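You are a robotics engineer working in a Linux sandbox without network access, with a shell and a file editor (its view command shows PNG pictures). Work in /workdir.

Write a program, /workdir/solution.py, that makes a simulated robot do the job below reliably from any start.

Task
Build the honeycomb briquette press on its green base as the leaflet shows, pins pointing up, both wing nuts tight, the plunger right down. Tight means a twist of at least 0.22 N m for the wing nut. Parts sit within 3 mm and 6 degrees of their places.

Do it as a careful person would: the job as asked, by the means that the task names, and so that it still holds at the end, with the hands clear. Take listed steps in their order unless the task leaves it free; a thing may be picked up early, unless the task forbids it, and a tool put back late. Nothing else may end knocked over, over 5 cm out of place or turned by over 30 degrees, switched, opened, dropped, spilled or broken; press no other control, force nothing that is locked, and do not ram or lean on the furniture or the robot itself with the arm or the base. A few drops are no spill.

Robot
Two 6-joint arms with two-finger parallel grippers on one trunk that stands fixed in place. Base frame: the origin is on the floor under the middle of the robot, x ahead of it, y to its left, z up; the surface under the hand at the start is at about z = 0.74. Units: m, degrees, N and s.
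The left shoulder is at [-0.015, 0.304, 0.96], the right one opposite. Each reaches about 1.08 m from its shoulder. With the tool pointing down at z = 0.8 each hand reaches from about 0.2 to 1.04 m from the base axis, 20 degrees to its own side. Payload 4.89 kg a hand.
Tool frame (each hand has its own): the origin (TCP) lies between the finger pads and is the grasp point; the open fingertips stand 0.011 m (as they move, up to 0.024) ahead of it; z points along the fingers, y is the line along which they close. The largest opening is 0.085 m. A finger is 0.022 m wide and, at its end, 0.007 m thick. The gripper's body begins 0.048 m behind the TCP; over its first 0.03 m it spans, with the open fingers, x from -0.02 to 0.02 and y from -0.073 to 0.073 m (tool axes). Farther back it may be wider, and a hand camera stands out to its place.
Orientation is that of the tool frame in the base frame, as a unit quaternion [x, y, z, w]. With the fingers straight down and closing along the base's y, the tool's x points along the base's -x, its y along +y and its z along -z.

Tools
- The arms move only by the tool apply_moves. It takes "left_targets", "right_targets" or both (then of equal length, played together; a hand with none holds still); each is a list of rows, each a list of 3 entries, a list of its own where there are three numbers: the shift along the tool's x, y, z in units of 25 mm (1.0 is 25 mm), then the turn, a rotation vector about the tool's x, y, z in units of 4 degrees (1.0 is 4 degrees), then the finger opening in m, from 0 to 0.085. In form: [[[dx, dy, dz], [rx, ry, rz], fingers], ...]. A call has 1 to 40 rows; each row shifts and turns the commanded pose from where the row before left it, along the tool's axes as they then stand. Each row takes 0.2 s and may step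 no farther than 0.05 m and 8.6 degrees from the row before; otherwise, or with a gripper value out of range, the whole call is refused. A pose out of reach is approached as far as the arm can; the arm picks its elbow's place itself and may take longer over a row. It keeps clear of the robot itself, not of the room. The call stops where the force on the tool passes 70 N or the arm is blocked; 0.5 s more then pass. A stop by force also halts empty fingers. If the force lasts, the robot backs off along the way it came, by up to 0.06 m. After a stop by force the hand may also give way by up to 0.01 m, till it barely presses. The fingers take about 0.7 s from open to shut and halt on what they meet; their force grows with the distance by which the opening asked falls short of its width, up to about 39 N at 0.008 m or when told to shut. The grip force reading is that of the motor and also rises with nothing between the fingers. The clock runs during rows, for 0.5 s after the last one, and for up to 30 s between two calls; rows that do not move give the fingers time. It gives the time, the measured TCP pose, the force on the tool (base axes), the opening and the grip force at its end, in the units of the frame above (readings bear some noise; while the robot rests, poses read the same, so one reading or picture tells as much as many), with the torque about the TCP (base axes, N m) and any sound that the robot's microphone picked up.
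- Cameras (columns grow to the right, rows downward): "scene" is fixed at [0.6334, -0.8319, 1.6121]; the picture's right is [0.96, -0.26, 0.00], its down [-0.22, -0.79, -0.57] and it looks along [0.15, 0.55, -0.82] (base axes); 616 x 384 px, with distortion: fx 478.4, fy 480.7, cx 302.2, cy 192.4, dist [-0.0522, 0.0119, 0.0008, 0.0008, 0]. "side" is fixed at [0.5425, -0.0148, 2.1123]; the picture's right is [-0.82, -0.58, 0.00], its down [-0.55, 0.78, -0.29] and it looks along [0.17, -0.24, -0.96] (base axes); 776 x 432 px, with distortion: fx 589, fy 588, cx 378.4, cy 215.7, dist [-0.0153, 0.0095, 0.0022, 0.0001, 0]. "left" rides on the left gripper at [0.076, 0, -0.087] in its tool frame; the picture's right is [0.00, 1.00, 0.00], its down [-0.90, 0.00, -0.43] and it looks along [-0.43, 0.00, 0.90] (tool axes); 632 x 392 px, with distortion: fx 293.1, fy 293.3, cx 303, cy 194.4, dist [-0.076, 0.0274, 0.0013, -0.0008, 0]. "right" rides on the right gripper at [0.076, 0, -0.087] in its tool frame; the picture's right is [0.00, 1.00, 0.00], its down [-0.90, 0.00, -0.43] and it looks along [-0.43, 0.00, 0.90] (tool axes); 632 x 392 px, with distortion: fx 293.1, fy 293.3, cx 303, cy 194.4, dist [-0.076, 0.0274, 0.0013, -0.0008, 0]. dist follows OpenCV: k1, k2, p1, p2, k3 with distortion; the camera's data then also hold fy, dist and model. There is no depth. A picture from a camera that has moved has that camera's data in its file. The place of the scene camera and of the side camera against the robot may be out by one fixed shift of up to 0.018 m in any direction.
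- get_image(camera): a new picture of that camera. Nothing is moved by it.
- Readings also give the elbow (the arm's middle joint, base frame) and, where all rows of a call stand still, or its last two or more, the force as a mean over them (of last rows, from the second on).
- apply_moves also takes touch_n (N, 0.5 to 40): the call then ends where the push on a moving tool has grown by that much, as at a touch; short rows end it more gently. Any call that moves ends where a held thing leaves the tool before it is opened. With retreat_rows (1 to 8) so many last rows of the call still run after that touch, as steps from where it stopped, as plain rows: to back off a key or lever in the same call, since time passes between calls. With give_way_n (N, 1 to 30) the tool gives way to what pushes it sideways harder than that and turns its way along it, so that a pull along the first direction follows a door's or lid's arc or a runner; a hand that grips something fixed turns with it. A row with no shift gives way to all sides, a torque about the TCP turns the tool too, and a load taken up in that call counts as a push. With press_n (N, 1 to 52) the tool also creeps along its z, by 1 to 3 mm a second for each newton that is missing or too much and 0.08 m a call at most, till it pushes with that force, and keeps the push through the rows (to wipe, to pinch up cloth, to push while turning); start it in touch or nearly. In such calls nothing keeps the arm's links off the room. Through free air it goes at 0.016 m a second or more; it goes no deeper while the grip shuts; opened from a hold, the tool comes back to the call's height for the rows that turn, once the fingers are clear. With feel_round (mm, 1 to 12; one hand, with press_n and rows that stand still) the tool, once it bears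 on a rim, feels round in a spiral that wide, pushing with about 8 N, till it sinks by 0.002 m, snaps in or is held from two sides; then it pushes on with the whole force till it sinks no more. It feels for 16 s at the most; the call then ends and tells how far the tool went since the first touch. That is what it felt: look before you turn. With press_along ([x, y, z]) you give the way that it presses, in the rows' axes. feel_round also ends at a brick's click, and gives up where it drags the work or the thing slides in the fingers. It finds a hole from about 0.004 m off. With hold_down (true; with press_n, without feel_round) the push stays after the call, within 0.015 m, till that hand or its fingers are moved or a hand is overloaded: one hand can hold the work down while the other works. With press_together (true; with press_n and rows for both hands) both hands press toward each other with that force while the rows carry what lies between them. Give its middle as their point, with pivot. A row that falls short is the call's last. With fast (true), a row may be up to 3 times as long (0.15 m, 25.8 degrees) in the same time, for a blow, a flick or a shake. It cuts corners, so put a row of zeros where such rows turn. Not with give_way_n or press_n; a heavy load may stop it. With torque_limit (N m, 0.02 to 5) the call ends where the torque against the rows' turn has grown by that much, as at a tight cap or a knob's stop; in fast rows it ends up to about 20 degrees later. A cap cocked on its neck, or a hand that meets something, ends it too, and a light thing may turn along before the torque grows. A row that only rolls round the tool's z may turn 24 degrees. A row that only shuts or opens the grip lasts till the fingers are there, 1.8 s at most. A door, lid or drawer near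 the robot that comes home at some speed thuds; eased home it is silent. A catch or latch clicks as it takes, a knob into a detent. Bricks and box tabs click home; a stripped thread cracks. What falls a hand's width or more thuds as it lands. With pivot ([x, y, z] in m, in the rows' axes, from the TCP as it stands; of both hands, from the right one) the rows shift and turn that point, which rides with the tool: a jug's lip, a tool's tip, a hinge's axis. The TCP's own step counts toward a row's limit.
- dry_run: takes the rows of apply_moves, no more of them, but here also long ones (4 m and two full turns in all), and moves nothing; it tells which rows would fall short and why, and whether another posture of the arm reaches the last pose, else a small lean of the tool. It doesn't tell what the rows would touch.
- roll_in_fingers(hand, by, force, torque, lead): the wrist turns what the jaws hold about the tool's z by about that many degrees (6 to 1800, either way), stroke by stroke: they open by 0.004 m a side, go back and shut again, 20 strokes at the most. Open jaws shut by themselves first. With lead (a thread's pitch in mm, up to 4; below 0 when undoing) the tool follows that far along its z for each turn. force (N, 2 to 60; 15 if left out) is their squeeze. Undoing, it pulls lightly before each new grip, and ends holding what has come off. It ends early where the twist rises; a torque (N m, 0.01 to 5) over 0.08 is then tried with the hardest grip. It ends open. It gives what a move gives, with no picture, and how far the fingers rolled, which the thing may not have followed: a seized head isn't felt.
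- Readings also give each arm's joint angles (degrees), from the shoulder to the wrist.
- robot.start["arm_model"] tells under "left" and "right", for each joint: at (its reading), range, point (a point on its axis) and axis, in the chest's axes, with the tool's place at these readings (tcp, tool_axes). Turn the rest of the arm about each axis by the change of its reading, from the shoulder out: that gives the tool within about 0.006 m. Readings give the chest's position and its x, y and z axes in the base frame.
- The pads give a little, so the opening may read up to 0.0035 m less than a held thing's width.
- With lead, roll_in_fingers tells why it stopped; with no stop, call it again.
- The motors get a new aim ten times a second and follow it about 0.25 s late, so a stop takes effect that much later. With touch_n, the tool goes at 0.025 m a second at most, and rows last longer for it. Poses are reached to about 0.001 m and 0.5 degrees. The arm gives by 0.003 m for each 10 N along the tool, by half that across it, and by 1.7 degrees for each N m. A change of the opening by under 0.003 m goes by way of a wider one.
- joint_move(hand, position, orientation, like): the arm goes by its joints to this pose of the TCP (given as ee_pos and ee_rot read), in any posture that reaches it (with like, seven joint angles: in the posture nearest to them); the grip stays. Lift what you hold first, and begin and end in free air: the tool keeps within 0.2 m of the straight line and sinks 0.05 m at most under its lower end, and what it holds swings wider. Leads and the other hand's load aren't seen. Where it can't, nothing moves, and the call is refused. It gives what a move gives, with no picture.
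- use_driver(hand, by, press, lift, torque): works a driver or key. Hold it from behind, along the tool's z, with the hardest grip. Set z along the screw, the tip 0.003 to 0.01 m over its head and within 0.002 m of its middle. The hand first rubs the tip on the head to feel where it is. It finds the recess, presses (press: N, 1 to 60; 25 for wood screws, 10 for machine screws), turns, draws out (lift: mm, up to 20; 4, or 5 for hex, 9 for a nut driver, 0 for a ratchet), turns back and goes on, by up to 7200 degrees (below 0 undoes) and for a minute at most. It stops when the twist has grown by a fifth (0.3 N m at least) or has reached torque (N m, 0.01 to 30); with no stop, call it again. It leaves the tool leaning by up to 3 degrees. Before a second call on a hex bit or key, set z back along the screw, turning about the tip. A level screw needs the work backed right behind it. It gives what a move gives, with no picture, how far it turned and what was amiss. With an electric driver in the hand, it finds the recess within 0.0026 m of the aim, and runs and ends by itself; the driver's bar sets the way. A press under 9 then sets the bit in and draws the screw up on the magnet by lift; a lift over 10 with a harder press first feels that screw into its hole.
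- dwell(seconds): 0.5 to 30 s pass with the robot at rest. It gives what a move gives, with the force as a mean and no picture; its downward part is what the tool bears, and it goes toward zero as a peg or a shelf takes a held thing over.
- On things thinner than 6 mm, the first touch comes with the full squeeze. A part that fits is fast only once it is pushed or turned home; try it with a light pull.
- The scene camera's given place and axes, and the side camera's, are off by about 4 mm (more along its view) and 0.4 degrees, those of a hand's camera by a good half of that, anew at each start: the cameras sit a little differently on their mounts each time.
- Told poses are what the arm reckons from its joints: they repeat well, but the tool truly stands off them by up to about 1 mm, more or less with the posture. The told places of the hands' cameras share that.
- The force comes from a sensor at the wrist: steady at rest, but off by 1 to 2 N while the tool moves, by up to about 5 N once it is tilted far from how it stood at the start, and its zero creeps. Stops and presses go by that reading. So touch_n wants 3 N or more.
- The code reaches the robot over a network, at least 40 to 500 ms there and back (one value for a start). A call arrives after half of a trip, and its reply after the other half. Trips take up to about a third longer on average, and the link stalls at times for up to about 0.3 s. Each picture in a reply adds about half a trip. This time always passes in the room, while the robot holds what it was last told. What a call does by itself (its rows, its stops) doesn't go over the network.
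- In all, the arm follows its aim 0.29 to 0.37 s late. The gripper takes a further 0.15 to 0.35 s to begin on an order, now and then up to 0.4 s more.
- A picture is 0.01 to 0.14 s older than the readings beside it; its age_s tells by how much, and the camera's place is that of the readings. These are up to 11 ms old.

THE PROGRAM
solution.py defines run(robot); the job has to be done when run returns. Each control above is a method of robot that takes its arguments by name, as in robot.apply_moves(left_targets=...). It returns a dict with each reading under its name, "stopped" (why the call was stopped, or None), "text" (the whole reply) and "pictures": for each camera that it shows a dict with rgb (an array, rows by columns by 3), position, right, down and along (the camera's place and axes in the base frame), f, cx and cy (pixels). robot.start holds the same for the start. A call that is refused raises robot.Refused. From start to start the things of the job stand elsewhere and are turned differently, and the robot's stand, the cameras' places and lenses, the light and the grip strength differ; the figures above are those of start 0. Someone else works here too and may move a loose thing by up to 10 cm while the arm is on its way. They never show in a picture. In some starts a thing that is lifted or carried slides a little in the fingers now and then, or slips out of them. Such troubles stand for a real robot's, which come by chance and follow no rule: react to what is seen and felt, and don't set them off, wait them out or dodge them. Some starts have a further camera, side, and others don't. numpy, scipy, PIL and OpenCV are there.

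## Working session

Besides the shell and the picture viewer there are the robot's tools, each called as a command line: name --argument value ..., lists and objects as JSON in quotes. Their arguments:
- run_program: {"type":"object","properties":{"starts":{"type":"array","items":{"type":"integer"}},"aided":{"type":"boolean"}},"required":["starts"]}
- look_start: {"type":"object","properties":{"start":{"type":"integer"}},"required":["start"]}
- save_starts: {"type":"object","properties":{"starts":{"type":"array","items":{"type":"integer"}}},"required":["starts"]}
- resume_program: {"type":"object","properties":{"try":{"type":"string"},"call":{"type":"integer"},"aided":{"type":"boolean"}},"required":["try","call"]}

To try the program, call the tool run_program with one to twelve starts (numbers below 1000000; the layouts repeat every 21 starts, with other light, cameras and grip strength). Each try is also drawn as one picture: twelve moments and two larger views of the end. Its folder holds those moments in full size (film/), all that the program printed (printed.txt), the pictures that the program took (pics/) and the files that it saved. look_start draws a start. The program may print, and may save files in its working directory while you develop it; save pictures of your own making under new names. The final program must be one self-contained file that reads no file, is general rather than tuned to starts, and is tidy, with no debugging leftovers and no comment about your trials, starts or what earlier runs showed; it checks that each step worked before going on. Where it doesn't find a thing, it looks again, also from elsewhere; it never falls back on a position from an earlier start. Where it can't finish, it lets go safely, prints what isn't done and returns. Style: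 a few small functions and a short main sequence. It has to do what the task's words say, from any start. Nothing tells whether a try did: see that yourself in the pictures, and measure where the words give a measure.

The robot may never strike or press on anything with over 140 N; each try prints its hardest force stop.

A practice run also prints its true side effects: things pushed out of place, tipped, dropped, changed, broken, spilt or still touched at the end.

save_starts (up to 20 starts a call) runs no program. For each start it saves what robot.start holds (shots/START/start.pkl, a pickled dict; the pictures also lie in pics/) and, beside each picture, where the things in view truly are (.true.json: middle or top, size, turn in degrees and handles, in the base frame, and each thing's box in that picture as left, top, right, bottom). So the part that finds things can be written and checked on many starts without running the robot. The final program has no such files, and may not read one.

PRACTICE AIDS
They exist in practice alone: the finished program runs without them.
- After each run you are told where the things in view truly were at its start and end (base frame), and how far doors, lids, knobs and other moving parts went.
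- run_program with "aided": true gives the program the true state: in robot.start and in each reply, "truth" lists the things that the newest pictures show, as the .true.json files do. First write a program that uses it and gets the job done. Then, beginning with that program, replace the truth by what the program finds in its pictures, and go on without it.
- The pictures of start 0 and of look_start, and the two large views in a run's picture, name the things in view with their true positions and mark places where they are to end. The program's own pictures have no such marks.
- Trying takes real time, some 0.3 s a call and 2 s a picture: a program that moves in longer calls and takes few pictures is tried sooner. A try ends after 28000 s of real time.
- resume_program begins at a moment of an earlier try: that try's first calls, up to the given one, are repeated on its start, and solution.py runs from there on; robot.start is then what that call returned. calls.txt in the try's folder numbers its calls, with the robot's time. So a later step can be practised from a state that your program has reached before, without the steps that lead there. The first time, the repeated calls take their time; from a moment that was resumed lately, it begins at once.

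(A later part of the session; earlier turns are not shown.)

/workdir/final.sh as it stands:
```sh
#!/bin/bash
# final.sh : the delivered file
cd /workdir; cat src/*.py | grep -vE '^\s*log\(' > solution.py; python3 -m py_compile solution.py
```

```bash
cd /workdir && cp -r src src_v11_topple && cp src_v10/f_grip.py src/f_grip.py && ./final.sh && cat solution.py | sed -n 1,560p
```

```text
"""Builds the honeycomb briquette press with the right arm and its hand camera.

Every part has a wire model. It is found by colour, matched by its edges, looked at
again just before it is gripped, measured in the hand, set down by touch and checked.
Poses are 4 x 4 matrices in the robot's base frame; lengths are in m, angles in degrees.
"""
from contextlib import suppress
from copy import copy
from dataclasses import dataclass, field, replace
from functools import cached_property
from itertools import product
from operator import itemgetter

import cv2
import numpy as np
from scipy.ndimage import grey_closing, grey_erosion, maximum_filter
from scipy.spatial import cKDTree
from scipy.spatial.transform import Rotation


class Trouble(Exception):
    """A step did not work."""


# ---------------------------------------------------------------- geometry

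def pose(x=0.0, y=0.0, z=0.0, yaw=0.0):
    return twist([x, y, z, 0, 0, yaw])


def twist(values):
    """The pose made of a shift and a rotation vector."""
    result = np.eye(4)
    result[:3, :3] = Rotation.from_rotvec(np.radians(values[3:])).as_matrix()
    result[:3, 3] = values[:3]
    return result


def untwist(frame):
    return np.r_[frame[:3, 3], np.degrees(Rotation.from_matrix(frame[:3, :3]).as_rotvec())]


def inverse(frame):
    return np.linalg.inv(frame)


def apply(frame, points):
    return np.asarray(points) @ frame[:3, :3].T + frame[:3, 3]


def apply_each(frames, points):
    return points @ frames[:, :3, :3].transpose(0, 2, 1) + frames[:, None, :3, 3]


def raised(frame, height):
    return pose(z=height) @ frame


def heading(vector):
    return np.degrees(np.arctan2(vector[1], vector[0]))


def yaw_of(frame):
    return heading(frame[:3, 0])


def tilt_of(frame):
    return np.degrees(np.arccos(np.clip(frame[2, 2], -1, 1)))


def wrap(angle, period=360):
    return (angle + period / 2) % period - period / 2


def unit(vectors):
    return vectors / (np.linalg.norm(vectors, axis=-1, keepdims=True) + 1e-12)


def polar(radius, angle, z=0.0):
    angle = np.radians(angle)
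    return np.stack(np.broadcast_arrays(radius * np.cos(angle), radius * np.sin(angle), z), -1)


def best_of(results):
    """Of results that begin with a score, the one with the highest."""
    return max(results, key=itemgetter(0))


def apart(first, second):
    """Level distance between two poses."""
    return np.linalg.norm(first[:2, 3] - second[:2, 3])


# ---------------------------------------------------------------- the parts

def arc(centre, radius, count, start=0, end=360):
    """Edge points with their directions, six numbers each."""
    angles = start + (np.arange(count) + 0.5) * (end - start) / count
    return np.c_[centre + polar(radius, angles), polar(1, angles + 90)]


def line(start, end, count):
    start, end = np.array(start, float), np.array(end, float)
    share = (np.arange(count)[:, None] + 0.5) / count
    return np.c_[start + share * (end - start), np.tile(unit(end - start), (count, 1))]


def both_ends(*edges):
    """The edges together with their copy half a turn round."""
    edges = np.vstack(edges)
    return np.vstack([edges, edges * [-1, -1, 1, -1, -1, 1]])


def thinned(points):
    return points[np.unique(np.round(points / 0.003), axis=0, return_index=True)[1]]


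def dotted(edges):
    points = np.vstack([edges[:, :3] + along * edges[:, 3:] for along in (0, -0.002, 0.002, -0.004, 0.004)])
    return thinned(points[points[:, 2] > -1e-6])


def honeycomb(radius, z):
    return np.vstack([arc(hole + [0, 0, z], radius, 12) for hole in HOLES])


def ears(z, hole):
    return both_ends(arc([STUD, 0, z], hole, 14), arc([0.087, 0, z], 0.016, 10, -90, 90),
                     *[line([0.054, y, z], [0.087, y, z], 6) for y in (-0.016, 0.016)])


def wings():
    corners = [(0.0055, 0.011), (0.0111, 0.0237), (0.0177, 0.0237), (0.0188, 0.0135), (0.0132, 0.001)]
    return both_ends(*[line([a[0], y, a[1]], [b[0], y, b[1]], 3)
                       for a, b in zip(corners, corners[1:]) for y in (-0.0019, 0.0019)],
                     *[line([x, -0.0015, z], [x, 0.0015, z], 3) for x, z in corners[1:4]])


@dataclass
class Part:
    """A part's shape about the middle of its foot, and its colour."""
    name: str
    edges: np.ndarray
    period: float                               # it looks the same after this turn; 0 if round
    colour: tuple = ()                          # ranges of log(R/G) and log(G/B)
    patch: tuple = ()                           # radii with and without that colour, and their height
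    rods: list = field(default_factory=list)    # round bodies: both ends, the radius at each
    rests: tuple = (0,)                         # heights over the table at which it may stand, as laid out first
    sunk: float = 0.0                           # so much of it may be hidden in a hole while it stands
    stray: float = 0.36                         # it is looked for up to this far from the base

    def outline(self, eye):
        """The edges that can be seen from eye, the flanks of the round bodies among them."""
        edges = [self.edges]
        for start, end, first, last in self.rods:
            start, end = np.array(start), np.array(end)
            axis = unit(end - start)
            toward = eye - start - (eye - start) @ axis * axis
            sine = min(first / (np.linalg.norm(toward) + 1e-9), 1.0)
            for side in (-1, 1):
                out = unit(toward) * sine + side * np.cross(axis, unit(toward)) * np.sqrt(1 - sine ** 2)
                edges.append(line(start + first * out, end + last * out, 2 + int((end - start) @ axis / 0.006)))
        edges = np.vstack(edges)
        rays = edges[:, None, :3] + unit(eye - edges[:, None, :3]) * np.arange(0.003, 0.16, 0.004)[:, None]
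        for start, end, first, last in self.rods:
            span = np.subtract(end, start)
            share = (rays - start) @ span / (span @ span)
            off = np.linalg.norm(rays - start - share[..., None] * span, axis=-1)
            seen = ~((share > 0) & (share < 1) & (off < 0.93 * (first + share * (last - first)))).any(1)
            edges, rays = edges[seen], rays[seen]
        return edges

    @cached_property
    def surface(self):
        """Points all along the part's edges, flanks and foot."""
        foot = self.edges[self.edges[:, 2] == self.edges[:, 2].min()] * [1, 1, 0, 1, 1, 1]
        return dotted(np.vstack([foot] + [self.outline(eye) for eye in polar(0.3, np.arange(0, 360, 72), 0.3)]))

    @cached_property
    def middle(self):
        return self.surface.mean(0)

    @cached_property
    def outlines(self):
        """A few points of the outline as it is seen from each of the SIDES."""
        return np.array([edges[np.linspace(0, len(edges) - 1, 28).astype(int)]
                         for edges in map(self.outline, self.middle + 0.3 * SIDES)])

    @cached_property
    def solid(self):
        """The surface, with the faces within its edges filled in."""
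        rim = dotted(self.edges)
        return thinned(np.vstack([self.surface] + [rim * [share, share, 1] for share in np.linspace(1, 0, 30)]))


SIDES = unit(np.random.default_rng(0).normal(size=(400, 3)))
STUD = 0.088                                    # the studs' distance from the middle of the base
HOLES = np.vstack([[0, 0, 0], polar(0.028, np.arange(0, 360, 60))])
BOLTS = both_ends(*[arc([0.09, y, 0.004], 0.0055, 12) for y in (-0.042, 0.042)])[:, :3]
BASE_HEIGHT = 0.022
SLOTS = 0.032 * np.arange(-3, 4)                # along the pin block
GREEN = (-0.56, 0.19)                           # log(R/G) and log(G/B) of the base in a camera without a cast
GREY = ((-0.3, 0.07), (-0.25, 0.08))
YELLOW = ((-0.05, 0.5), (0.6, 4))

BASE = Part("base", np.vstack([honeycomb(0.0065, 0), both_ends(
    line([-0.1, 0.057, 0], [0.1, 0.057, 0], 16), line([0.107, -0.05, 0], [0.107, 0.05, 0], 8))]),
    180, ((-2, -0.25), (0, 0.5)), (0.045, 0.125, 0),
    [([x, 0, 0], [x, 0, 0.024], 0.004, 0.004) for x in (-STUD, STUD)])
PLATE = Part("lifting plate", np.vstack([honeycomb(0.007, 0.006), ears(0.006, 0.005), both_ends(
    arc([0, 0, 0.006], 0.052, 20, 22, 158))]), 180, GREY, (0.043, 0.064, 0.006), rests=(0.014, 0))
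OTHER_FACE = twist([0, 0, 0.012, 180, 0, 0])    # the plate looks the same from both
PIN = Part("pin", np.vstack([arc([0, 0, 0.086], 0.0024, 14), arc([0, 0, 0], 0.006, 14)]), 0, sunk=0.02, stray=0.25,
           rests=(0.006, 0),
           rods=[([0, 0, 0], [0, 0, 0.076], 0.006, 0.006), ([0, 0, 0.076], [0, 0, 0.086], 0.006, 0.0024)])
END_FOR_END = twist([0, 0, 0.086, 0, 180, 0])
RACK = Part("pin block", both_ends(line([-0.112, 0.024, 0.024], [0.112, 0.024, 0.024], 24),
                                   line([0.112, -0.024, 0.024], [0.112, 0.024, 0.024], 6)), 180)
BARREL = Part("barrel", np.vstack([arc([0, 0, 0.07], 0.048, 40), arc([0, 0, 0.07], 0.045, 40), ears(0.005, 0.0048)]),
              180, ((0.35, 3), (-0.3, 0.6)), (0.04, 0.075, 0.06), [([0, 0, 0.005], [0, 0, 0.069], 0.048, 0.048)])
NUT = Part("wing nut", np.vstack([wings(), both_ends(
    arc([0, 0, 0.011], 0.0043, 8, 0, 180), arc([0, 0, 0.011], 0.009, 8, 25, 155), arc([0, 0, 0], 0.009, 12, 20, 160))]),
    180, YELLOW, (0.006, 0.028, 0.009), [([0, 0, 0], [0, 0, 0.011], 0.009, 0.009)],
    rests=(0, 0.022, 0.033, 0.037, 0.041), stray=0.28)
COLLAR = Part("collar", np.vstack([arc([0, 0, 0.034], 0.0611, 60), arc([0, 0, 0.01], 0.0447, 30)]),
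              0, YELLOW, (0.055, 0.078, 0.026), stray=0.31)
PLUNGER = Part("plunger", np.vstack([honeycomb(0.0072, 0.006), arc([0, 0, 0.006], 0.044, 36)]),
               180, GREY, (0.039, 0.056, 0.006),
               [([0, -0.05, 0.132], [0, 0.05, 0.132], 0.011, 0.011)]
               + [([0, y, 0.006], [0, y, 0.122], 0.003, 0.003) for y in (-0.037, 0.037)])


# ---------------------------------------------------------------- seeing

def sample(image, pixels, method=cv2.INTER_LINEAR):
    """The image at a two-dimensional array of pixel places; zero outside."""
    return cv2.remap(image, pixels.astype(np.float32), None, method)


def grain_of(image, floor):
    """The direction of the edge at each pixel, as a vector at twice its angle; shorter for faint edges."""
    across, down = (np.atleast_3d(cv2.Sobel(image, cv2.CV_32F, *order, scale=1 / 8)) for order in ((1, 0), (0, 1)))
    doubled = np.dstack([(across ** 2 - down ** 2).sum(2), (2 * across * down).sum(2)])
    return doubled / ((across ** 2 + down ** 2).sum(2)[..., None] + floor)


class View:
    """A picture with its camera. mount corrects the told place of the camera, cast its colours."""

    def __init__(self, picture, mount=np.eye(4), cast=0):
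        self.told = np.eye(4)
        self.told[:3] = np.array([picture[key] for key in ("right", "down", "along", "position")]).T
        self.mount = mount
        self.focal = np.array([picture["f"], picture.get("fy", picture["f"])])
        self.middle = np.array([picture["cx"], picture["cy"]])
        self.lens = picture.get("dist", [0] * 5)
        rgb = picture["rgb"].astype(np.float32)
        self.light = cv2.GaussianBlur((rgb / 255) ** 2, (0, 0), 0.7)
        logs = np.log(cv2.GaussianBlur(rgb, (0, 0), 0.9) + 4)
        self.tint, self.blue = -np.diff(logs, axis=2) - cast, logs[..., 2].copy()
        self.grain = cv2.GaussianBlur(grain_of(logs, 0.003), (0, 0), 0.8)
        self.free = np.pad(np.ones(np.subtract(rgb.shape[:2], 8), np.float32), 4)

    @property
    def camera(self):
        return self.told @ self.mount

    def project(self, points, camera=None):
        local = apply(inverse(self.camera if camera is None else camera), points)
        x, y = np.moveaxis(np.clip(local[..., :2] / np.maximum(local[..., 2:], 1e-3), -2, 2), -1, 0)
        k1, k2, p1, p2 = self.lens[:4]
        square = x * x + y * y
        gain = 1 + k1 * square + k2 * square ** 2 + 2 * p1 * y + 2 * p2 * x
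        return np.stack([x * gain + p2 * square, y * gain + p1 * square], -1) * self.focal + self.middle

    def without(self, bodies):
        """The view with all left out that these convex bodies cover."""
        view = copy(self)
        view.free = self.free.copy()
        for corners in bodies:
            cv2.fillConvexPoly(view.free, cv2.convexHull(self.project(corners).round().astype(np.int32)), 0)
        view.grain = self.grain * view.free[..., None]
        return view

    def matches(self, colour):
        """How well each pixel has the colour, from 0 to 1."""
        low, high = np.array(colour, np.float32).T
        return np.clip(np.minimum(self.tint - low, high - self.tint).min(2) / 0.08 + 0.5, 0, 1) * self.free

    def outline(self, part, place):
        """The part's edges in sight: their points on the part, their pixels and their normals there."""
        edges = part.outline(apply(inverse(place), self.camera[:3, 3]))
        edges = edges[edges[:, 2] >= part.sunk * (tilt_of(place) < 15)]
        pixels = self.project(apply(place, edges[:, :3]))
        along = unit(self.project(apply(place, edges[:, :3] + 1e-4 * edges[:, 3:])) - pixels)
        seen = sample(self.free, pixels[None])[0] > 0.99
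        return edges[seen, :3], pixels[seen], along[seen, ::-1] * [1, -1]

    def nearest_edges(self, pixels, normals, reach):
        """The picture's edges next to these pixels, along the normals, and a weight for each."""
        steps = np.arange(-reach - 1, reach + 1.01, 0.25)
        profile = sample(self.light, pixels[:, None] + steps[:, None] * normals[:, None], cv2.INTER_CUBIC)
        slope = np.linalg.norm((profile[:, 4:] - profile[:, :-4]) / (profile.mean(1, keepdims=True) + 0.004), axis=2)
        before, here, after, steps = slope[:, :-2], slope[:, 1:-1], slope[:, 2:], steps[3:-3]
        peaks = np.sqrt(here) * (here >= before) * (here > after) * np.exp(-0.5 * (steps / reach) ** 2)
        best = np.arange(len(pixels)), peaks.argmax(1)
        fine = (before - after)[best] / np.minimum((before - 2 * here + after)[best], -1e-6) / 8
        weight = np.clip(here[best] / 0.25, 0, 1) ** 2 * (peaks[best] > 0)
        return pixels + normals * (steps[best[1]] + np.clip(fine, -0.25, 0.25))[:, None], weight


def agreement(views, part, place, shifts=np.zeros((1, 2))):
    """How well the pictures show the part's edges, from -1 to 1, for each level shift of place."""
    total, count = np.zeros(len(shifts)), 0
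    for view in views:
        points, pixels, normals = view.outline(part, place)
        if len(points):
            flow = [view.project(apply(place, points) + step) - pixels for step in 0.001 * np.eye(3)[:2]]
            grain = sample(view.grain, pixels + np.tensordot(shifts / 0.001, flow, 1))
            doubled = np.c_[normals[:, 0] ** 2 - normals[:, 1] ** 2, 2 * normals.prod(1)]
            total += grain.reshape(len(shifts), -1) @ doubled.ravel()
            count += len(points)
    return total / max(count, len(part.edges) * (0.3 + 0.2 * len(views)))


def square_grid(reach, step):
    steps = np.arange(-round(reach / step), round(reach / step) + 1) * step
    return np.stack(np.meshgrid(steps, steps), -1)


def search(views, part, place, reach, swing):
    """The best match within reach of place and within swing of its yaw."""
    shifts = square_grid(reach, 0.0015).reshape(-1, 2)
    step = min(0.2 / np.linalg.norm(part.edges[:, :2], axis=1).max(), 10)
    turns = np.linspace(-swing, swing, 2 * int(swing / step + 0.5) + 1) if part.period else [0]
    scores = np.array([agreement(views, part, place @ pose(yaw=turn), shifts) for turn in turns])
    turn, shift = np.unravel_index(scores.argmax(), scores.shape)
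    return pose(*shifts[shift]) @ place @ pose(yaw=turns[turn])


ON_TABLE = [0.01, 0.01, 0, 0, 0, 5]
IN_ITS_HOLE = [0.001, 0.001, 0, 0, 0, 0]
ANY_WAY = [0.003] * 3 + [3] * 3
MOUNT_PLAY = [0.003] * 3 + [0.4] * 3


def fit(views, part, place, play=ON_TABLE, frame=None, mount_play=[0] * 6, reaches=(4, 2.5, 1.5, 1.5)):
    """Draws the part onto the pictures' edges. play is how far it may be off along and about the axes
    of frame (level ones if left out); with mount_play, the camera's mount is corrected along with it."""
    frame = pose(*apply(place, part.middle)) if frame is None else frame
    scale, mount = np.r_[play, mount_play], views[0].mount
    basis = np.diag(scale)[scale > 0]
    state = np.zeros(len(basis))

    def unpack(state):
        change = state @ basis
        return frame @ twist(change[:6]) @ inverse(frame) @ place, mount @ twist(change[6:])

    def misses(state, found):
        where, mounted = unpack(state)
        return np.concatenate([((view.project(apply(where, points), view.told @ mounted) - edges) * normals).sum(1)
                               for view, points, normals, edges, _ in found])

    for reach in reaches:
        outlines = [(view, *view.outline(part, unpack(state)[0])) for view in views]
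        found = [(view, points, normals, *view.nearest_edges(pixels, normals, reach))
                 for view, points, pixels, normals in outlines if len(points)]
        if not found:
            break
        miss = misses(state, found)
        slopes = np.array([(misses(state + 0.01 * e, found) - miss) / 0.01 for e in np.eye(len(state))]).T
        step = 0 * state
        for _ in range(8):
            weight = np.concatenate([item[-1] for item in found]) / (1 + ((miss + slopes @ step) * 4 / reach) ** 2)
            step = -np.linalg.solve(slopes.T * weight @ slopes + np.eye(len(state)), slopes.T * weight @ miss + state)
        state = state + step
        for view in views:
            view.mount = unpack(state)[1]
    return unpack(state)[0]


def true_mount(views, base):
    """Corrects the camera's mount in views of the base from all sides, and gives the base's pose."""
    def match(shift):
        for view in views:
            view.mount = pose(*shift)
        place = search(views, BASE, base, 0.009, 0)
        return agreement(views, BASE, place)[0], place
    base = pose(*base[:3, 3], np.median([yaw_of(fit([view], BASE, search([view], BASE, base, 0.02, 6)))
                                         for view in views]))
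    _, base = match(max(square_grid(0.012, 0.002).reshape(-1, 2), key=lambda shift: match(shift)[0]))
    return fit(views, BASE, base, mount_play=MOUNT_PLAY, reaches=(4, 4, 2.5, 1.5, 1.5))


def balance(views, base):
    """Takes the camera's colour cast, as the base's green shows it, out of the views, and gives it."""
    ring = apply(base, polar(BASE.patch[0], np.arange(0, 360, 5)))[None]
    tints = np.hstack([sample(view.tint, view.project(ring)) for view in views])
    cast = np.median(tints, (0, 1)) - np.float32(GREEN)
    for view in views:
        view.tint -= cast
    return cast


def colour_map(views, part, place, reach):
    """Cells around place and how much the pictures have a patch of the part's colour and size there."""
    inner, outer, height = part.patch
    cells = square_grid(reach + outer, 0.003) + place[:2, 3]
    points = np.dstack([cells, np.full(cells.shape[:2], place[2, 3] + height)])
    pixels = [view.project(points) for view in views]
    colour = sum(sample(view.matches(part.colour), at) for view, at in zip(views, pixels))
    colour /= sum(sample(view.free, at) for view, at in zip(views, pixels)) + 0.5
    radii = np.linalg.norm(square_grid(outer + 0.003, 0.003), axis=2)
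    inside, outside = (abs(radii - radius) < 0.003 for radius in (inner, outer))
    scores = cv2.filter2D(colour, -1, inside / inside.sum() - outside / outside.sum())
    return cells, scores * (np.linalg.norm(cells - place[:2, 3], axis=2) <= reach)


def edge_map(views, part, place, reach):
    """The same for a round part without a colour of its own, by its edges alone."""
    shifts = square_grid(0.02, 0.002)
    scores = np.block([[agreement(views, part, pose(*tile) @ place, shifts.reshape(-1, 2)).reshape(shifts.shape[:2])
                        for tile in row] for row in square_grid(reach, 0.042)])
    return square_grid((len(scores) - 1) * 0.001, 0.002) + place[:2, 3], scores


def find(views, part, place, reach, count=3):
    """Upright parts within reach of place, at its height: (score, pose), the best first."""
    cells, scores = (colour_map if part.colour else edge_map)(views, part, place, reach)
    tops = (scores == maximum_filter(scores, 9)) & (scores > 0.1)
    results = []
    for k in np.argsort(-scores[tops])[:count]:
        spot = pose(*cells[tops][k], place[2, 3])
        spot = fit(views, part, search(views, part, spot, 0.009 if part.colour else 0.002, part.period / 2))
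        colour = colour_map(views, part, spot, 0.001)[1].max() if part.colour else scores[tops][k]
        results.append(((agreement(views, part, spot)[0] + colour) / 2, spot))
    results.sort(key=lambda result: -result[0])
    return [result for k, result in enumerate(results)
            if all(apart(result[1], other[1]) > 0.012 for other in results[:k])]


def find_rack(views, place, reach):
    """The pin block within reach of place, by its row of pins: (score, pose)."""
    def row_score(rack):
        return np.mean([agreement(views, PIN, rack @ pose(slot, 0, PIN.rests[0]), shifts).max() for slot in SLOTS])
    cells, scores = edge_map(views, PIN, raised(place, PIN.rests[0]), reach)
    rows, columns = np.indices(scores.shape)
    grid, scores, best = np.dstack([columns, rows]), np.clip(scores, 0, 0.4).astype(np.float32), (0, place)
    for yaw in np.arange(0, 180, 0.75):
        total = np.mean([sample(scores, grid + slot[:2] / 0.002) for slot in polar(SLOTS, yaw)], axis=0)
        if total.max() > best[0]:
            best = total.max(), pose(*cells.reshape(-1, 2)[total.argmax()], place[2, 3], yaw)
    shifts = square_grid(0.002, 0.001).reshape(-1, 2)
    rack = max((best[1] @ pose(slot) for slot in SLOTS[1:-1]), key=row_score)
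    return row_score(rack), rack


def gleam(view, places):
    """How well a bright streak runs the length of a pin, and no farther, at each of the places."""
    feet, axes = places[:, None, :3, 3], places[:, None, :3, 2]
    points = feet + axes * np.r_[-0.006, np.linspace(0.005, 0.078, 6), 0.092][:, None]
    eye = unit(view.camera[:3, 3] - feet)
    side, top = unit(np.cross(axes, eye)), unit(np.cross(axes, np.cross(eye + [0, 0, 1], axes)))
    bright, *flanks = (sample(view.blue, view.project(points + 0.0057 * out)) for out in (top, side, -side))
    streak = np.clip((bright - np.max(flanks, axis=0)) / 0.4, -0.3, 1) * sample(view.free, view.project(points))
    return streak[:, 1:-1].mean(1) - np.clip(streak[:, [0, -1]], 0, 1).mean(1) / 2


def match_ends(view, place):
    """Slides a pin along and across its length to where its ends fit the edges and greyness: (score, pose)."""
    along, across = np.arange(-0.06, 0.1461, 0.0005)[:, None, None], np.arange(-0.017, 0.0171, 0.0005)[:, None]
    side = unit(np.cross(place[:3, 2], view.camera[:3, 3] - apply(place, PIN.middle)))
    cells = place[:3, 3] + along * place[:3, 2] + across * side
    pixels = view.project(cells)
    grey = -sample(view.tint, pixels).sum(2)
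    seen = np.dstack([grain_of(np.log(sample(view.light, pixels) + 0.003), 0.008),
                      np.interp(grey, np.percentile(grey, (50, 88)), (0, 1))]) * sample(view.free, pixels)[..., None]
    hull = np.vstack([arc(rod[end], rod[end + 2], 24)[:, :3] for rod in PIN.rods for end in (0, 1)])
    hull = cv2.convexHull((16 * view.project(apply(place, hull))).astype(np.int32))
    shape = cv2.GaussianBlur(sample(cv2.fillConvexPoly(0 * view.free, hull, 1, shift=4), pixels), (0, 0), 0.8)
    model = np.dstack([grain_of(shape, 0.05), 2 * (shape - cv2.GaussianBlur(shape, (0, 0), 3))])
    model = (model * np.where(abs(along - 0.043) > 0.026, 1, 0.2))[100:-100, 13:-13]
    scores = cv2.matchTemplate(seen.astype(np.float32), model.astype(np.float32), cv2.TM_CCORR)
    best = np.unravel_index(scores.argmax(), scores.shape)
    return scores[best] / (abs(model).sum() + 1e-6), pose(*cells[best] - cells[100, 13]) @ place


def match_pin(view, place, swing=0):
    """The best match for a pin that points the way of place, and how much better it is than the other way."""
    middle = pose(*apply(place, [0, 0, 0.043]))
    turned = [middle @ pose(yaw=turn) @ inverse(middle) @ place for turn in range(-swing, swing + 1, 2)]
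    ahead, back = (best_of(match_ends(view, guess @ way) for guess in turned) for way in (np.eye(4), END_FOR_END))
    return *best_of([ahead, (back[0], back[1] @ END_FOR_END)]), ahead[0] - back[0]


def match_hole(views, seat):
    """The best match for a pin that stands in a hole, however it leans there."""
    leans = [twist([0, 0, 0.007, *lean, 0]) @ pose(z=-0.007) for lean in square_grid(4.5, 1.5).reshape(-1, 2)]
    return best_of((agreement(views, PIN, seat @ lean)[0], seat @ lean) for lean in leans if tilt_of(lean) < 5.5)


def likeness(views, part, places):
    """A quick score up to 1 for each of many poses: by the part's edges and its colour, or a lying pin's gleam."""
    total, seen, standing = np.zeros(len(places)), 0.5, places[:, 2, 2] ** 2
    for view in views:
        eyes = np.einsum("nij,ni->nj", places[:, :3, :3], view.camera[:3, 3] - places[:, :3, 3]) - part.middle
        edges = part.outlines[(eyes @ SIDES.T).argmax(1)]
        pixels, ahead = (view.project(apply_each(places, edges[..., :3] + step * edges[..., 3:])) for step in (0, 1e-4))
        x, y = np.moveaxis(unit(ahead - pixels), -1, 0)
        edged = (sample(view.grain, pixels) * np.dstack([y * y - x * x, -2 * x * y])).sum(2).mean(1)
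        if part.colour:
            colour = cv2.GaussianBlur(cv2.dilate(view.matches(part.colour), None), (0, 0), 1) * view.free
            total += edged + sample(colour, pixels).mean(1)
        else:
            total += edged * (1 + standing) + gleam(view, places) * (1 - standing)
        seen += sample(view.free, pixels).mean(1)
    return total / seen / 2


def hunt(score, part, near, ground):
    """The best pose for a part that rests on the ground in any way: random poses, bred by their score."""
    rng, count = np.random.default_rng(0), 30000
    turns = Rotation.from_quat(rng.normal(size=(count, 4)) * np.where(np.arange(count)[:, None] % 4, 1, [0, 0, 1, 1]))
    middles = rng.normal(near, rng.uniform(0.02, 0.15, (count, 1)))
    hull = part.surface[::len(part.surface) // 40] - part.middle
    for scale in np.geomspace(1, 0.06, 14):
        places = np.tile(np.eye(4), (len(middles), 1, 1))
        places[:, :3, :3], places[:, :2, 3] = turns.as_matrix(), middles[:, :2]
        points = apply_each(places, hull)
        rest, steep = (ground(points) - points[..., 2]).max(1), places[:, 2, 2] > 0.9
        middles[:, 2] = np.clip(middles[:, 2], rest - 0.001 - part.sunk * steep, rest + 0.003)
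        places[:, :3, 3] = middles - turns.apply(part.middle)
        order = np.argsort(4 * np.minimum(middles[:, 2] - ground(middles[:, None])[:, 0], 0.014) - score(places))
        kinds = np.c_[middles / 0.02, 1.5 * places[:, :3, 2], 1.5 * abs(places[:, :3, 0]) * bool(part.period)].round()
        best = order[np.sort(np.unique(kinds[order], axis=0, return_index=True)[1])][:int(600 * scale ** 1.5)]
        young = np.repeat(best, int(40 / scale ** 0.7))
        size = scale * rng.random((len(young), 1)) ** 1.5 * (np.diff(young, prepend=-1) == 0)[:, None]
        flips = np.pi * np.eye(10, 3)[rng.integers(0, 10, len(young))] * (size > 0)
        nudges = rng.normal(0, 0.4 * size, flips.shape)
        turns = Rotation.from_rotvec(nudges) * turns[young] * Rotation.from_rotvec(flips)
        middles = rng.normal(middles[young], 0.015 * size)
    return places[order[0]]


def fingertip(opening):
    """How far the fingertips stand ahead of the TCP."""
    return np.sqrt(0.0575 ** 2 - (opening / 2 - 0.0057) ** 2) - 0.0335


def finger_bodies(tool, opening):
    tip = fingertip(opening) + 0.0005
    return [apply(tool, [[x, side * (opening / 2 + y), z] for z, half, thick in sections
                         for x in (-half, half) for y in (0.0003, thick)]) for side in (-1, 1)
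            for sections in (((tip, 0.012, 0.009), (tip - 0.007, 0.012, 0.015), (tip - 0.042, 0.013, 0.016)),
                             ((tip - 0.04, 0.015, 0.016), (tip - 0.046, 0.02, 0.03), (-0.07, 0.02, 0.065)))]


# ---------------------------------------------------------------- the hand

DOWN = np.diag([-1.0, 1, -1, 1])    # fingers down, closing along y, the camera on the -x side
```

```bash
cd /workdir && cat solution.py | sed -n 561,1000p
```

```text
SHOULDER = np.array([0.06, -0.42, 0.96])
REACH = 0.812                       # from the shoulder to the first wrist joint
CAMERA = np.array([0.076, 0, -0.087])
APPROACH = 0.03                     # the hand looks at a thing from this far before its grasp
SCATTER = np.array([0.0003] * 3 + [0.2] * 3)


def wrist(tool):
    """The way from the shoulder to the first wrist joint, and the hand's roll from the middle of its range."""
    centre = apply(tool, [0, 0, -0.242]) - SHOULDER
    side = polar(1, heading(centre) + np.degrees(np.arccos(0.134 / np.hypot(*centre[:2]))))
    link = unit(np.cross(tool[:3, 2], side))
    return centre - 0.134 * side - 0.1 * link, heading(-link @ tool[:3, :3])


def within_reach(tool):
    way = wrist(tool)[0]
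    return pose(*unit(way) * min(REACH - np.linalg.norm(way), 0)) @ tool


def lean_of(tool):
    return tilt_of(tool @ DOWN)


def upright(tool):
    """The pose turned the shortest way till the fingers point straight down."""
    return tool @ twist(np.r_[0, 0, 0, unit(np.cross(tool[2, :3], [0, 0, 1])) * lean_of(tool)])


def boxes(opening):
    """The hand from its fingertips to its wrist: least and greatest x, y and z of each section.
    The gripper's body is drawn out backward, as the hand comes and goes that way."""
    tip, half = fingertip(opening), opening / 2
    return np.array([[(left, -wide, back), (right, wide, front)] for left, right, wide, back, front in [
        (-0.011, 0.011, half + 0.007, tip - 0.007, tip),
        (-0.012, 0.012, half + 0.013, tip - 0.042, tip - 0.007),
        (-0.02, 0.02, half + 0.036, tip - 0.06, tip - 0.042),
        (-0.02, 0.02, half / 4 + 0.063, -0.135, tip - 0.06),
        (-0.06, 0, 0.025, -0.2, -0.078),
        (-0.045, 0.1, 0.045, -0.2, -0.085),
        (-0.07, 0.07, 0.07, -0.31, -0.19)]])


def room(tool, opening, points):
    """The gap between the hand and the nearest of these points."""
    local = apply(inverse(tool), points)
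    return min(np.maximum(low - local, local - high).max(1).min() for low, high in boxes(opening))


def hidden(tool, points):
    """Whether any of the points keeps the approaching hand's camera from seeing where the fingertips go."""
    sight = np.linspace(CAMERA - [0, 0, APPROACH], [0, 0, fingertip(0)], 40)
    return cKDTree(apply(tool, sight)).query(points, distance_upper_bound=0.004)[0].min() < 1


def lowest(tool, opening):
    return tool[2, 3] + (boxes(opening) * tool[2, :3]).min(1).sum(1).min()


def between(start, goal, step):
    """Poses on the straight way to goal; the wrist rolls the way round that its range allows."""
    turn = wrist(goal)[1] - wrist(start)[1]
    turn += wrap(heading(-goal[:3, 0]) - heading(-start[:3, 0]) - turn)
    lean = untwist(inverse(start) @ pose(yaw=-turn) @ goal)[3:]
    way = goal[:3, 3] - start[:3, 3]
    count = int(np.ceil(max(np.linalg.norm(way) / step, (abs(turn) + np.linalg.norm(lean)) / 8, 1)))
    path = []
    for share in np.arange(1, count + 1) / count:
        path.append(pose(yaw=share * turn) @ start @ twist(np.r_[0, 0, 0, share * lean]))
        path[-1][:3, 3] = start[:3, 3] + share * way
    return path


def through(goals, step):
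    """Poses on the way from the first of the goals through all the others."""
    return [place for start, goal in zip(goals, goals[1:]) for place in between(start, goal, step)]


class Hand:
    """The right arm with its fingers and camera."""

    def __init__(self, robot):
        self.robot, self.opening = robot, 0.085
        self.mount, self.cast = np.eye(4), 0
        self.held = 0.0                 # the width of what is in the fingers
        self.clear = 0.9                # the height that clears everything on the table
        self.note(robot.start)
        self.aim = self.tool

    def note(self, reply):
        """Takes in a reply's readings; tells whether the call ran to its end."""
        self.tool = pose(*reply["right_ee_pos"])
        self.tool[:3, :3] = Rotation.from_quat(reply["right_ee_rot"]).as_matrix()
        self.width = reply["right_gripper_width"]
        self.force, self.torque = np.array(reply["right_force"]), np.array(reply["right_ft_torque"])
        return not reply.get("stopped")

    def follow(self, path, loaded=False, **options):
        """Goes through the poses, a row each. In free air, the aim takes up any miss beyond the arm's scatter."""
        steps = [untwist(inverse(a) @ b) for a, b in zip([self.aim] + path, path)]
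        rows = [[list(step[:3] / 0.025), list(step[3:] / 4), self.opening] for step in steps]
        try:
            done = all(self.note(self.robot.apply_moves(right_targets=rows[k:k + 40], **options))
                       for k in range(0, len(rows), 40))
        except self.robot.Refused as refusal:
            self.aim = self.tool
            raise Trouble(f"a move was refused ({refusal})") from refusal
        miss = untwist(inverse(path[-1]) @ self.tool) * (not loaded)
        self.aim = path[-1] @ twist(miss - np.clip(miss, -SCATTER, SCATTER)) if done else self.tool
        if self.width < self.held * 0.4:
            self.held = 0.0
            raise Trouble("it slipped out of the fingers")
        return done

    def move(self, *goals, step=0.03, **options):
        path = through([self.aim, *goals], step)
        return self.follow([within_reach(place) for place in path + path[-1:]], **options)

    def rise(self, height, **options):
        return self.move(raised(self.aim, height), **options)

    def go(self, *goals):
        if not self.move(*goals) or apart(within_reach(goals[-1]), self.tool) > 0.005:
            raise Trouble("the hand did not get to its goal")

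    def travel(self, goal):
        """Takes the empty hand up, across with the fingers pointing down, and down to goal."""
        height = max(self.clear + 0.025, goal[2, 3])
        start, end = (raised(place, max(height - place[2, 3], 0)) for place in (self.tool, goal))
        self.go(start, upright(start), upright(end), end, goal)

    def settle(self, goal):
        """Ends right on goal. The last steps are downward ones, as tiny corrections alone are not followed."""
        for height in (0.008, 0.004, 0):
            self.go(raised(goal, height))

    def fingers(self, opening):
        self.opening, self.held = opening, 0.0
        self.follow([self.aim] * 2, loaded=True)

    def look(self):
        reply = self.robot.get_image(camera="right")
        return View(reply["pictures"]["right"], self.mount, self.cast).without(finger_bodies(self.tool, self.width))


# ---------------------------------------------------------------- the table

@dataclass(eq=False)
class Thing:
    """A part and what is known of it."""
    part: Part
    place: np.ndarray                           # where it was last seen or put
    lost: bool = True
    doubtful: bool = False                      # of a lying pin: which end is its tip
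    grip: np.ndarray = None                     # its pose in the tool's frame while it is held
    misses: list = field(default_factory=list)  # poses at which the hand failed to take it
    balks: list = field(default_factory=list)   # grasps on the way to which the hand met something

    @property
    def fallen(self):
        return tilt_of(self.place) > 40

    def give_up_place(self):
        """Notes that the hand could not take the thing where it was thought to be."""
        self.lost = True
        self.misses.append(self.place)

    def failures(self, places):
        """How often the hand failed at about each of these poses."""
        middles = apply_each(np.array([*self.misses, *places]), self.part.middle[None])[:, 0, :2]
        count = len(self.misses)
        return (np.linalg.norm(middles[count:, None] - middles[:count], axis=2) < 0.024).sum(1)


def survey(hand, place, turn=0):
    """Eight pictures from above place, all the way round."""
    hand.opening = 0.085
    views = []
    for yaw, ahead, height in ([(y, 0.04, 0.25) for y in (-45, -135)] + [(y, 0, 0.16) for y in (-135, -45, 45, 135)]
                               + [(y, 0.04, 0.25) for y in (135, 45)]):
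        height = max(place[2, 3] + height, hand.clear + 0.025)
        hand.travel(within_reach(pose(*place[:2, 3], height, yaw + turn) @ pose(ahead) @ DOWN))
        views.append(hand.look())
    return views


def find_base(hand):
    """The base's pose and the survey that shows it."""
    views = [View(picture) for picture in hand.robot.start["pictures"].values()]
    level = pose(0.6, -0.2, 0.74 + BASE_HEIGHT)
    cells, scores = colour_map(views, BASE, level, 0.7)
    place = pose(*cells.reshape(-1, 2)[scores.argmax()], level[2, 3])
    for turn in (0, 20):
        views = survey(hand, place, turn)
        for _, base in find(views, BASE, place, 0.1 + turn / 100, 1):
            place = base = true_mount(views, pose(*base[:3, 3], wrap(yaw_of(base), 180)))
            if agreement(views, BASE, base)[0] > 0.6:
                base = fit(views, BASE, raised(base, feel_height(hand, base)), mount_play=MOUNT_PLAY)
                hand.mount, hand.cast = views[0].mount, balance(views, base)
                return base, views
    raise Trouble("the base was not found")


def feel_height(hand, base):
    """How much higher the base's top is felt than it was thought to be."""
    spot = base @ pose(0.055, 0, fingertip(0)) @ DOWN
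    hand.opening = 0
    hand.go(raised(spot, 0.06), raised(spot, 0.008))
    if hand.move(raised(spot, -0.01), step=0.001, touch_n=4):
        raise Trouble("the base was not felt")
    return hand.tool[2, 3] - spot[2, 3]


def leaving_out(views, things):
    bodies = [apply(thing.place, np.vstack([thing.part.surface * [1.05, 1.05, share] for share in (0, 1)]))
              for thing in things if not thing.lost]
    return [view.without(bodies) for view in views]


class Bench:
    """The base and the parts around it."""

    def __init__(self, hand):
        self.hand = hand
        self.base, views = find_base(hand)
        self.table = raised(self.base, -BASE_HEIGHT)
        self.things = [Thing(part, self.table) for part in [PLATE, BARREL, COLLAR, PLUNGER, NUT, NUT] + [PIN] * 7]
        self.plate, self.barrel, self.collar, self.plunger = self.things[:4]
        self.nuts, self.pins = self.things[4:6], self.things[6:]
        self.fixtures = [apply(self.base, BASE.solid), apply(self.base, BOLTS)]
        self.slots = []
        for turn in (0, 20, -20):
            views = survey(hand, self.base, turn) if turn else views
            self.take_stock(views)
            if not any(thing.lost for thing in self.things):
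                break
        if not self.plate.lost:
            self.fixtures.append(apply(raised(self.plate.place, -0.006), PLATE.solid))
        self.before = views, [copy(thing) for thing in self.things]

    def take_stock(self, views):
        """Finds the parts that are not yet known, standing as they are laid out."""
        for thing in [thing for thing in self.things[:6] if thing.lost]:
            level = raised(self.table, thing.part.rests[0])
            for score, place in find(self.only(thing.part, views), thing.part, level, thing.part.stray, 8)[:1]:
                if score > 0.47:
                    thing.place, thing.lost = place, False
        score, rack = (0, None) if self.slots else find_rack(self.only(PIN, views), self.table, 0.33)
        if score > 0.25:
            self.fixtures.append(apply(rack, RACK.solid))
            self.slots = [fit(views, PIN, rack @ pose(slot, 0, PIN.rests[0])) for slot in SLOTS]
            for pin, slot in zip(self.pins, self.slots):
                pin.place, pin.lost = slot, False

    def only(self, part, views):
        """The views without the known things that could be taken for this part."""
        return leaving_out(views, [other for other in self.things
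                                   if other.part.colour == part.colour or part is PIN and other.part is not PLATE])

    def least_match(self, place):
        """The agreement from which a thing counts as seen at place. The base's holes look somewhat like pins."""
        return 0.29 if apart(place, self.base) < 0.04 else 0.15

    def relief(self):
        """The height of the table and the low things on it, as a function of points."""
        points, corner = self.points(None), self.table[:3, 3] - [0.6, 0.6, 0]
        points = (points[points[:, 2] < corner[2] + 0.035] - corner) / 0.003
        heights = np.zeros((400, 400), np.float32)
        np.maximum.at(heights, tuple(np.clip(points[:, 1::-1].round().astype(int), 0, 399).T), points[:, 2] * 0.003)
        heights = grey_erosion(grey_closing(heights, 5), 3)
        return lambda points: corner[2] + sample(heights, (points - corner)[..., :2] / 0.003, cv2.INTER_NEAREST)

    def spot(self, thing, views, seats, reach):
        """The thing's likeliest pose in a survey, with its score: in a seat, standing within reach of where
        it was, or fallen. Whatever else looked like it in the survey before counts against a pose."""
        def score(places):
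            away = np.linalg.norm(apply_each(places, part.middle[None])[:, 0] - self.table[:3, 3], axis=1)
            return (likeness(shown, part, places) - np.clip(likeness(before, part, places), 0, 1)
                    - 10 * np.maximum(away - part.stray, 0) - 0.06 * thing.failures(places).clip(0, 2))
        part, (before, things) = thing.part, self.before
        slots = [slot for slot in self.slots if all(pin.lost or apart(pin.place, slot) > 0.01 for pin in self.pins)
                 and thing.failures([slot])[0] < 3]
        for seat in (seats + slots) * (part is PIN):
            match, place = match_hole(views, seat)
            if match > self.least_match(seat) + 0.02:
                return 1.0, place
        before = leaving_out(self.only(part, before), [other for other in things if other.part is part])
        shown = self.only(part, views)
        fallen = hunt(score, part, thing.place[:3, 3], self.relief())
        if part is PLATE and tilt_of(fallen) > 90:
            fallen = fallen @ OTHER_FACE
        places = [fallen]
        if part is not PIN:
            places = [fit(shown, part, fallen, [0.003] * 3 + [10] * 3, reaches=(4, 4, 2.5, 2.5, 1.5, 1.5))]
            places += [fit(shown, part, seat) for seat in seats]
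        for rest in part.rests:
            level = pose(*thing.place[:2, 3], self.table[2, 3] + rest)
            places += [place for _, place in find(shown, part, level, reach)]
        bonus = 0.2 if part is PIN else 0.06 if tilt_of(places[0]) < 40 else 0.02
        scores = score(np.array(places)) + bonus * (np.arange(len(places)) > 0)
        return scores.max(), places[scores.argmax()]

    def locate(self, thing, seats=()):
        """Looks for a thing whose place is not known: from over the base, and in doubt from nearer to it."""
        if not thing.lost:
            return
        if len(thing.misses) > 11:
            raise Trouble(f"the {thing.part.name} cannot be picked up")
        best, centre = (-1, thing.place), self.base
        for turn, reach, least in ((0, 0.13, 0.48), (20, 0.13, 0.48), (-20, 0.3, 0.42), (0, 0.3, 0.33)):
            views = survey(self.hand, centre, turn)
            best = best_of([best, self.spot(thing, views, list(seats), reach)])
            if best[0] > least:
                thing.place, thing.lost = best[1], False
                self.hand.clear = max(self.points(None)[:, 2].max() + 0.015, 0.9)
                return
            way = ((best[1] if best[0] > 0.3 else thing.place) - self.base)[:3, 3] * [1, 1, 0]
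            centre = pose(*unit(way) * min(np.linalg.norm(way), 0.11)) @ self.base
        raise Trouble(f"the {thing.part.name} was not found")

    def review(self):
        """Surveys the table anew, and looks for whatever is no longer where it was."""
        views = survey(self.hand, self.base)
        for thing in self.things:
            thing.lost |= agreement(views, thing.part, thing.place)[0] < self.least_match(thing.place)
        for thing in self.things:
            self.locate(thing, [thing.place])
        self.before = views, [copy(thing) for thing in self.things]

    def points(self, but):
        """Points all over the fixtures and the other things."""
        return np.vstack(self.fixtures + [apply(thing.place, thing.part.solid) for thing in self.things
                                          if thing is not but and not thing.lost])

    def margin(self, tool, opening, points):
        """The least of the hand's margins at this pose: room, reach and roll. Below zero it does not go there."""
        way, roll = wrist(tool)
        margins = [0.015, (REACH - np.linalg.norm(way)) / 3, (168 - abs(roll)) / 1500, (65 - lean_of(tool)) / 300]
        if lowest(tool, opening) < self.table[2, 3]:
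            margins.append(lowest(tool, opening) - self.table[2, 3])
        if lean_of(tool) > 27:
            margins += self.leaning_margins(tool, points)
        return min(margins + [room(tool, opening, points)]) if min(margins) > -0.01 else min(margins) - 0.1

    def leaning_margins(self, tool, points):
        """A leaning hand keeps its wrist over the parts or the robot's side, and low only toward the robot."""
        centre, way = self.base[:3, 3], wrist(tool)[0]
        joint = SHOULDER + way + polar(np.array([0, 0.07, 0.14]), heading(way) + 90)
        over = 0.25 - apart(tool @ pose(z=-0.242), pose(*centre + 0.15 * unit(SHOULDER - centre)))
        near = 0.22 - apart(pose(*joint[0]), pose(*centre - 0.25 * unit(centre * [1, 1, 0])))
        height = joint[0, 2] - self.table[2, 3]
        gap = np.linalg.norm(points[::5, None] - joint, axis=2).min() - 0.06
        return [over / 3, max(height - 0.165, min(height - 0.085, near / 3)), gap]

    def ease(self, tool, opening, points):
        """The margin, with a liking for the camera toward the press."""
        margin = self.margin(tool, opening, points)
        return margin - (margin < 0) - 0.02 * apart(tool @ pose(0.08), self.base) - 5e-6 * abs(wrist(tool)[1])

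    def easiest(self, thing, places, grasp, opening):
        """Of these places for the thing, the one that is easiest for the hand."""
        points = self.points(thing)
        return max(places, key=lambda at: self.ease(at @ grasp, opening, points) - 0.02 * apart(at, thing.place))

    def route(self, thing, goal):
        """The hand's way with the held thing to goal: round the press, and no higher than it has to be."""
        def kept_out(tool):
            outward = (tool @ thing.grip - self.base)[:3, 3] * [1, 1, 0]
            return pose(*unit(outward) * max(radius - np.linalg.norm(outward), 0)) @ tool
        start, points = self.hand.aim, self.points(thing)
        radius = min(apart(tool @ thing.grip, self.base) for tool in (start, goal))
        path = [*[upright(tool) for tool in (start, goal) if lean_of(tool) > 30], goal]
        for _ in range(3):
            path = through([start, *map(kept_out, path[:-1]), goal], 0.025)
        path = [start] + path
        swept = [apply(tool @ thing.grip, thing.part.solid) for tool in path]
        feet = [body[:, 2].min() for body in swept]
        under = cKDTree(np.vstack(swept)[:, :2]).query(points[:, :2], distance_upper_bound=0.01)[0] < 1
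        height = max(points[under, 2].max(initial=self.table[2, 3] + 0.025) + 0.015, feet[0] + 0.02, feet[-1])
        for height in height + np.arange(0, 0.15, 0.01):
            level = [raised(tool, height - foot) for tool, foot in zip(path, feet)]
            if min(room(tool, self.hand.width, points) for tool in level) > 0.006:
                break
        return level + [goal]


# ---------------------------------------------------------------- gripping and placing

@dataclass
class Way:
    """How a part is held and set down."""
    tips: np.ndarray            # where the fingertips go on the part
    width: float                # of the part between them
    opening: float              # on the way to it
    release: float              # on letting go
    entry: float = 0.006        # height over its seat from which it may meet something
    slack: float = 0.005        # a touch this near to its seat means that it is in
    turns: tuple = (0, 180)     # about the part's axis, for other grasps of the same kind
    play: tuple = (0.002, 0.001, 0.001, 1, 3, 1.5)  # how the part may shift and turn in the fingers
    slide: float = 0.012        # it is looked for this much lower in them too; small parts are left to the touch
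    leeway: float = 0.0025      # by which the width may be off

    @cached_property
    def grasp(self):
        return self.tips @ pose(z=fingertip(self.width)) @ DOWN

    def around(self, place):
        return [place @ pose(yaw=turn) for turn in self.turns]


def slanted(height, lean, bite):
    """Fingertips that lean from a part's axis and pass it by bite, with the camera on either side."""
    tips = pose(z=height, yaw=90) @ twist([0.011 * abs(np.cos(np.radians(lean))) - bite, 0, 0, 0, lean, 0])
    return [tips, tips @ pose(yaw=180)]


ROUND = range(0, 360, 15)
SPIRAL = polar(0.0006 * np.sqrt(np.arange(20)), 137.5 * np.arange(20))
NUT_PLAY = (0.002, 0.0003, 0.0003, 0, 1, 0)
BY_EAR = Way(pose(0.066, 0, 0.001), 0.032, 0.046, 0.042, entry=0.026)
BY_SHANK = Way(pose(z=0.061), 0.012, 0.026, 0.016, entry=0.02, slack=0.013, turns=ROUND,
               play=(0.0005, 0.0005, 0.0005, 0.5, 0.2, 0), slide=0)
BY_WALL = Way(pose(0, 0.0462, 0.05), 0.004, 0.02, 0.008, entry=0.066)
BY_WINGS = Way(pose(z=0.0165), 0.0045, 0.014, 0.009, entry=0.016, slack=0.013, play=NUT_PLAY, slide=0)
BY_RIM = Way(twist([0, 0.0515, 0.018, -28, 0, 0]), 0.005, 0.02, 0.012, entry=0.012, slack=0.001, turns=ROUND)
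BY_HANDLE = Way(pose(z=0.117, yaw=90), 0.022, 0.04, 0.036, entry=0.09)
SPARE_WAYS = {
    PIN.name: [Way(tips, 0.012, 0.024, 0.015, 0.012, 0.012, ROUND, play=())
               for lean, height in [(45, 0.052), (45, 0.068), (60, 0.068), (120, 0.018), (135, 0.018),
                                    *product([90], np.linspace(0.008, 0.07, 5))]
               for tips in slanted(height, lean, 0.005)]
    + [replace(BY_SHANK, tips=pose(z=0.068), opening=0.02)],
    NUT.name: [BY_WINGS, Way(pose(0.021, 0, 0.016), 0.004, 0.009, 0.012, play=NUT_PLAY, slide=0),
               Way(pose(0, -0.007, 0.0155, -90), 0.037, 0.045, 0.045)]}


def best_grasp(bench, thing, place, ways):
    """Of all these grasps on the thing at place, the easiest: its margin, its way and the place turned for it."""
    def ease(way, turned):
        tool = turned @ way.grasp
```

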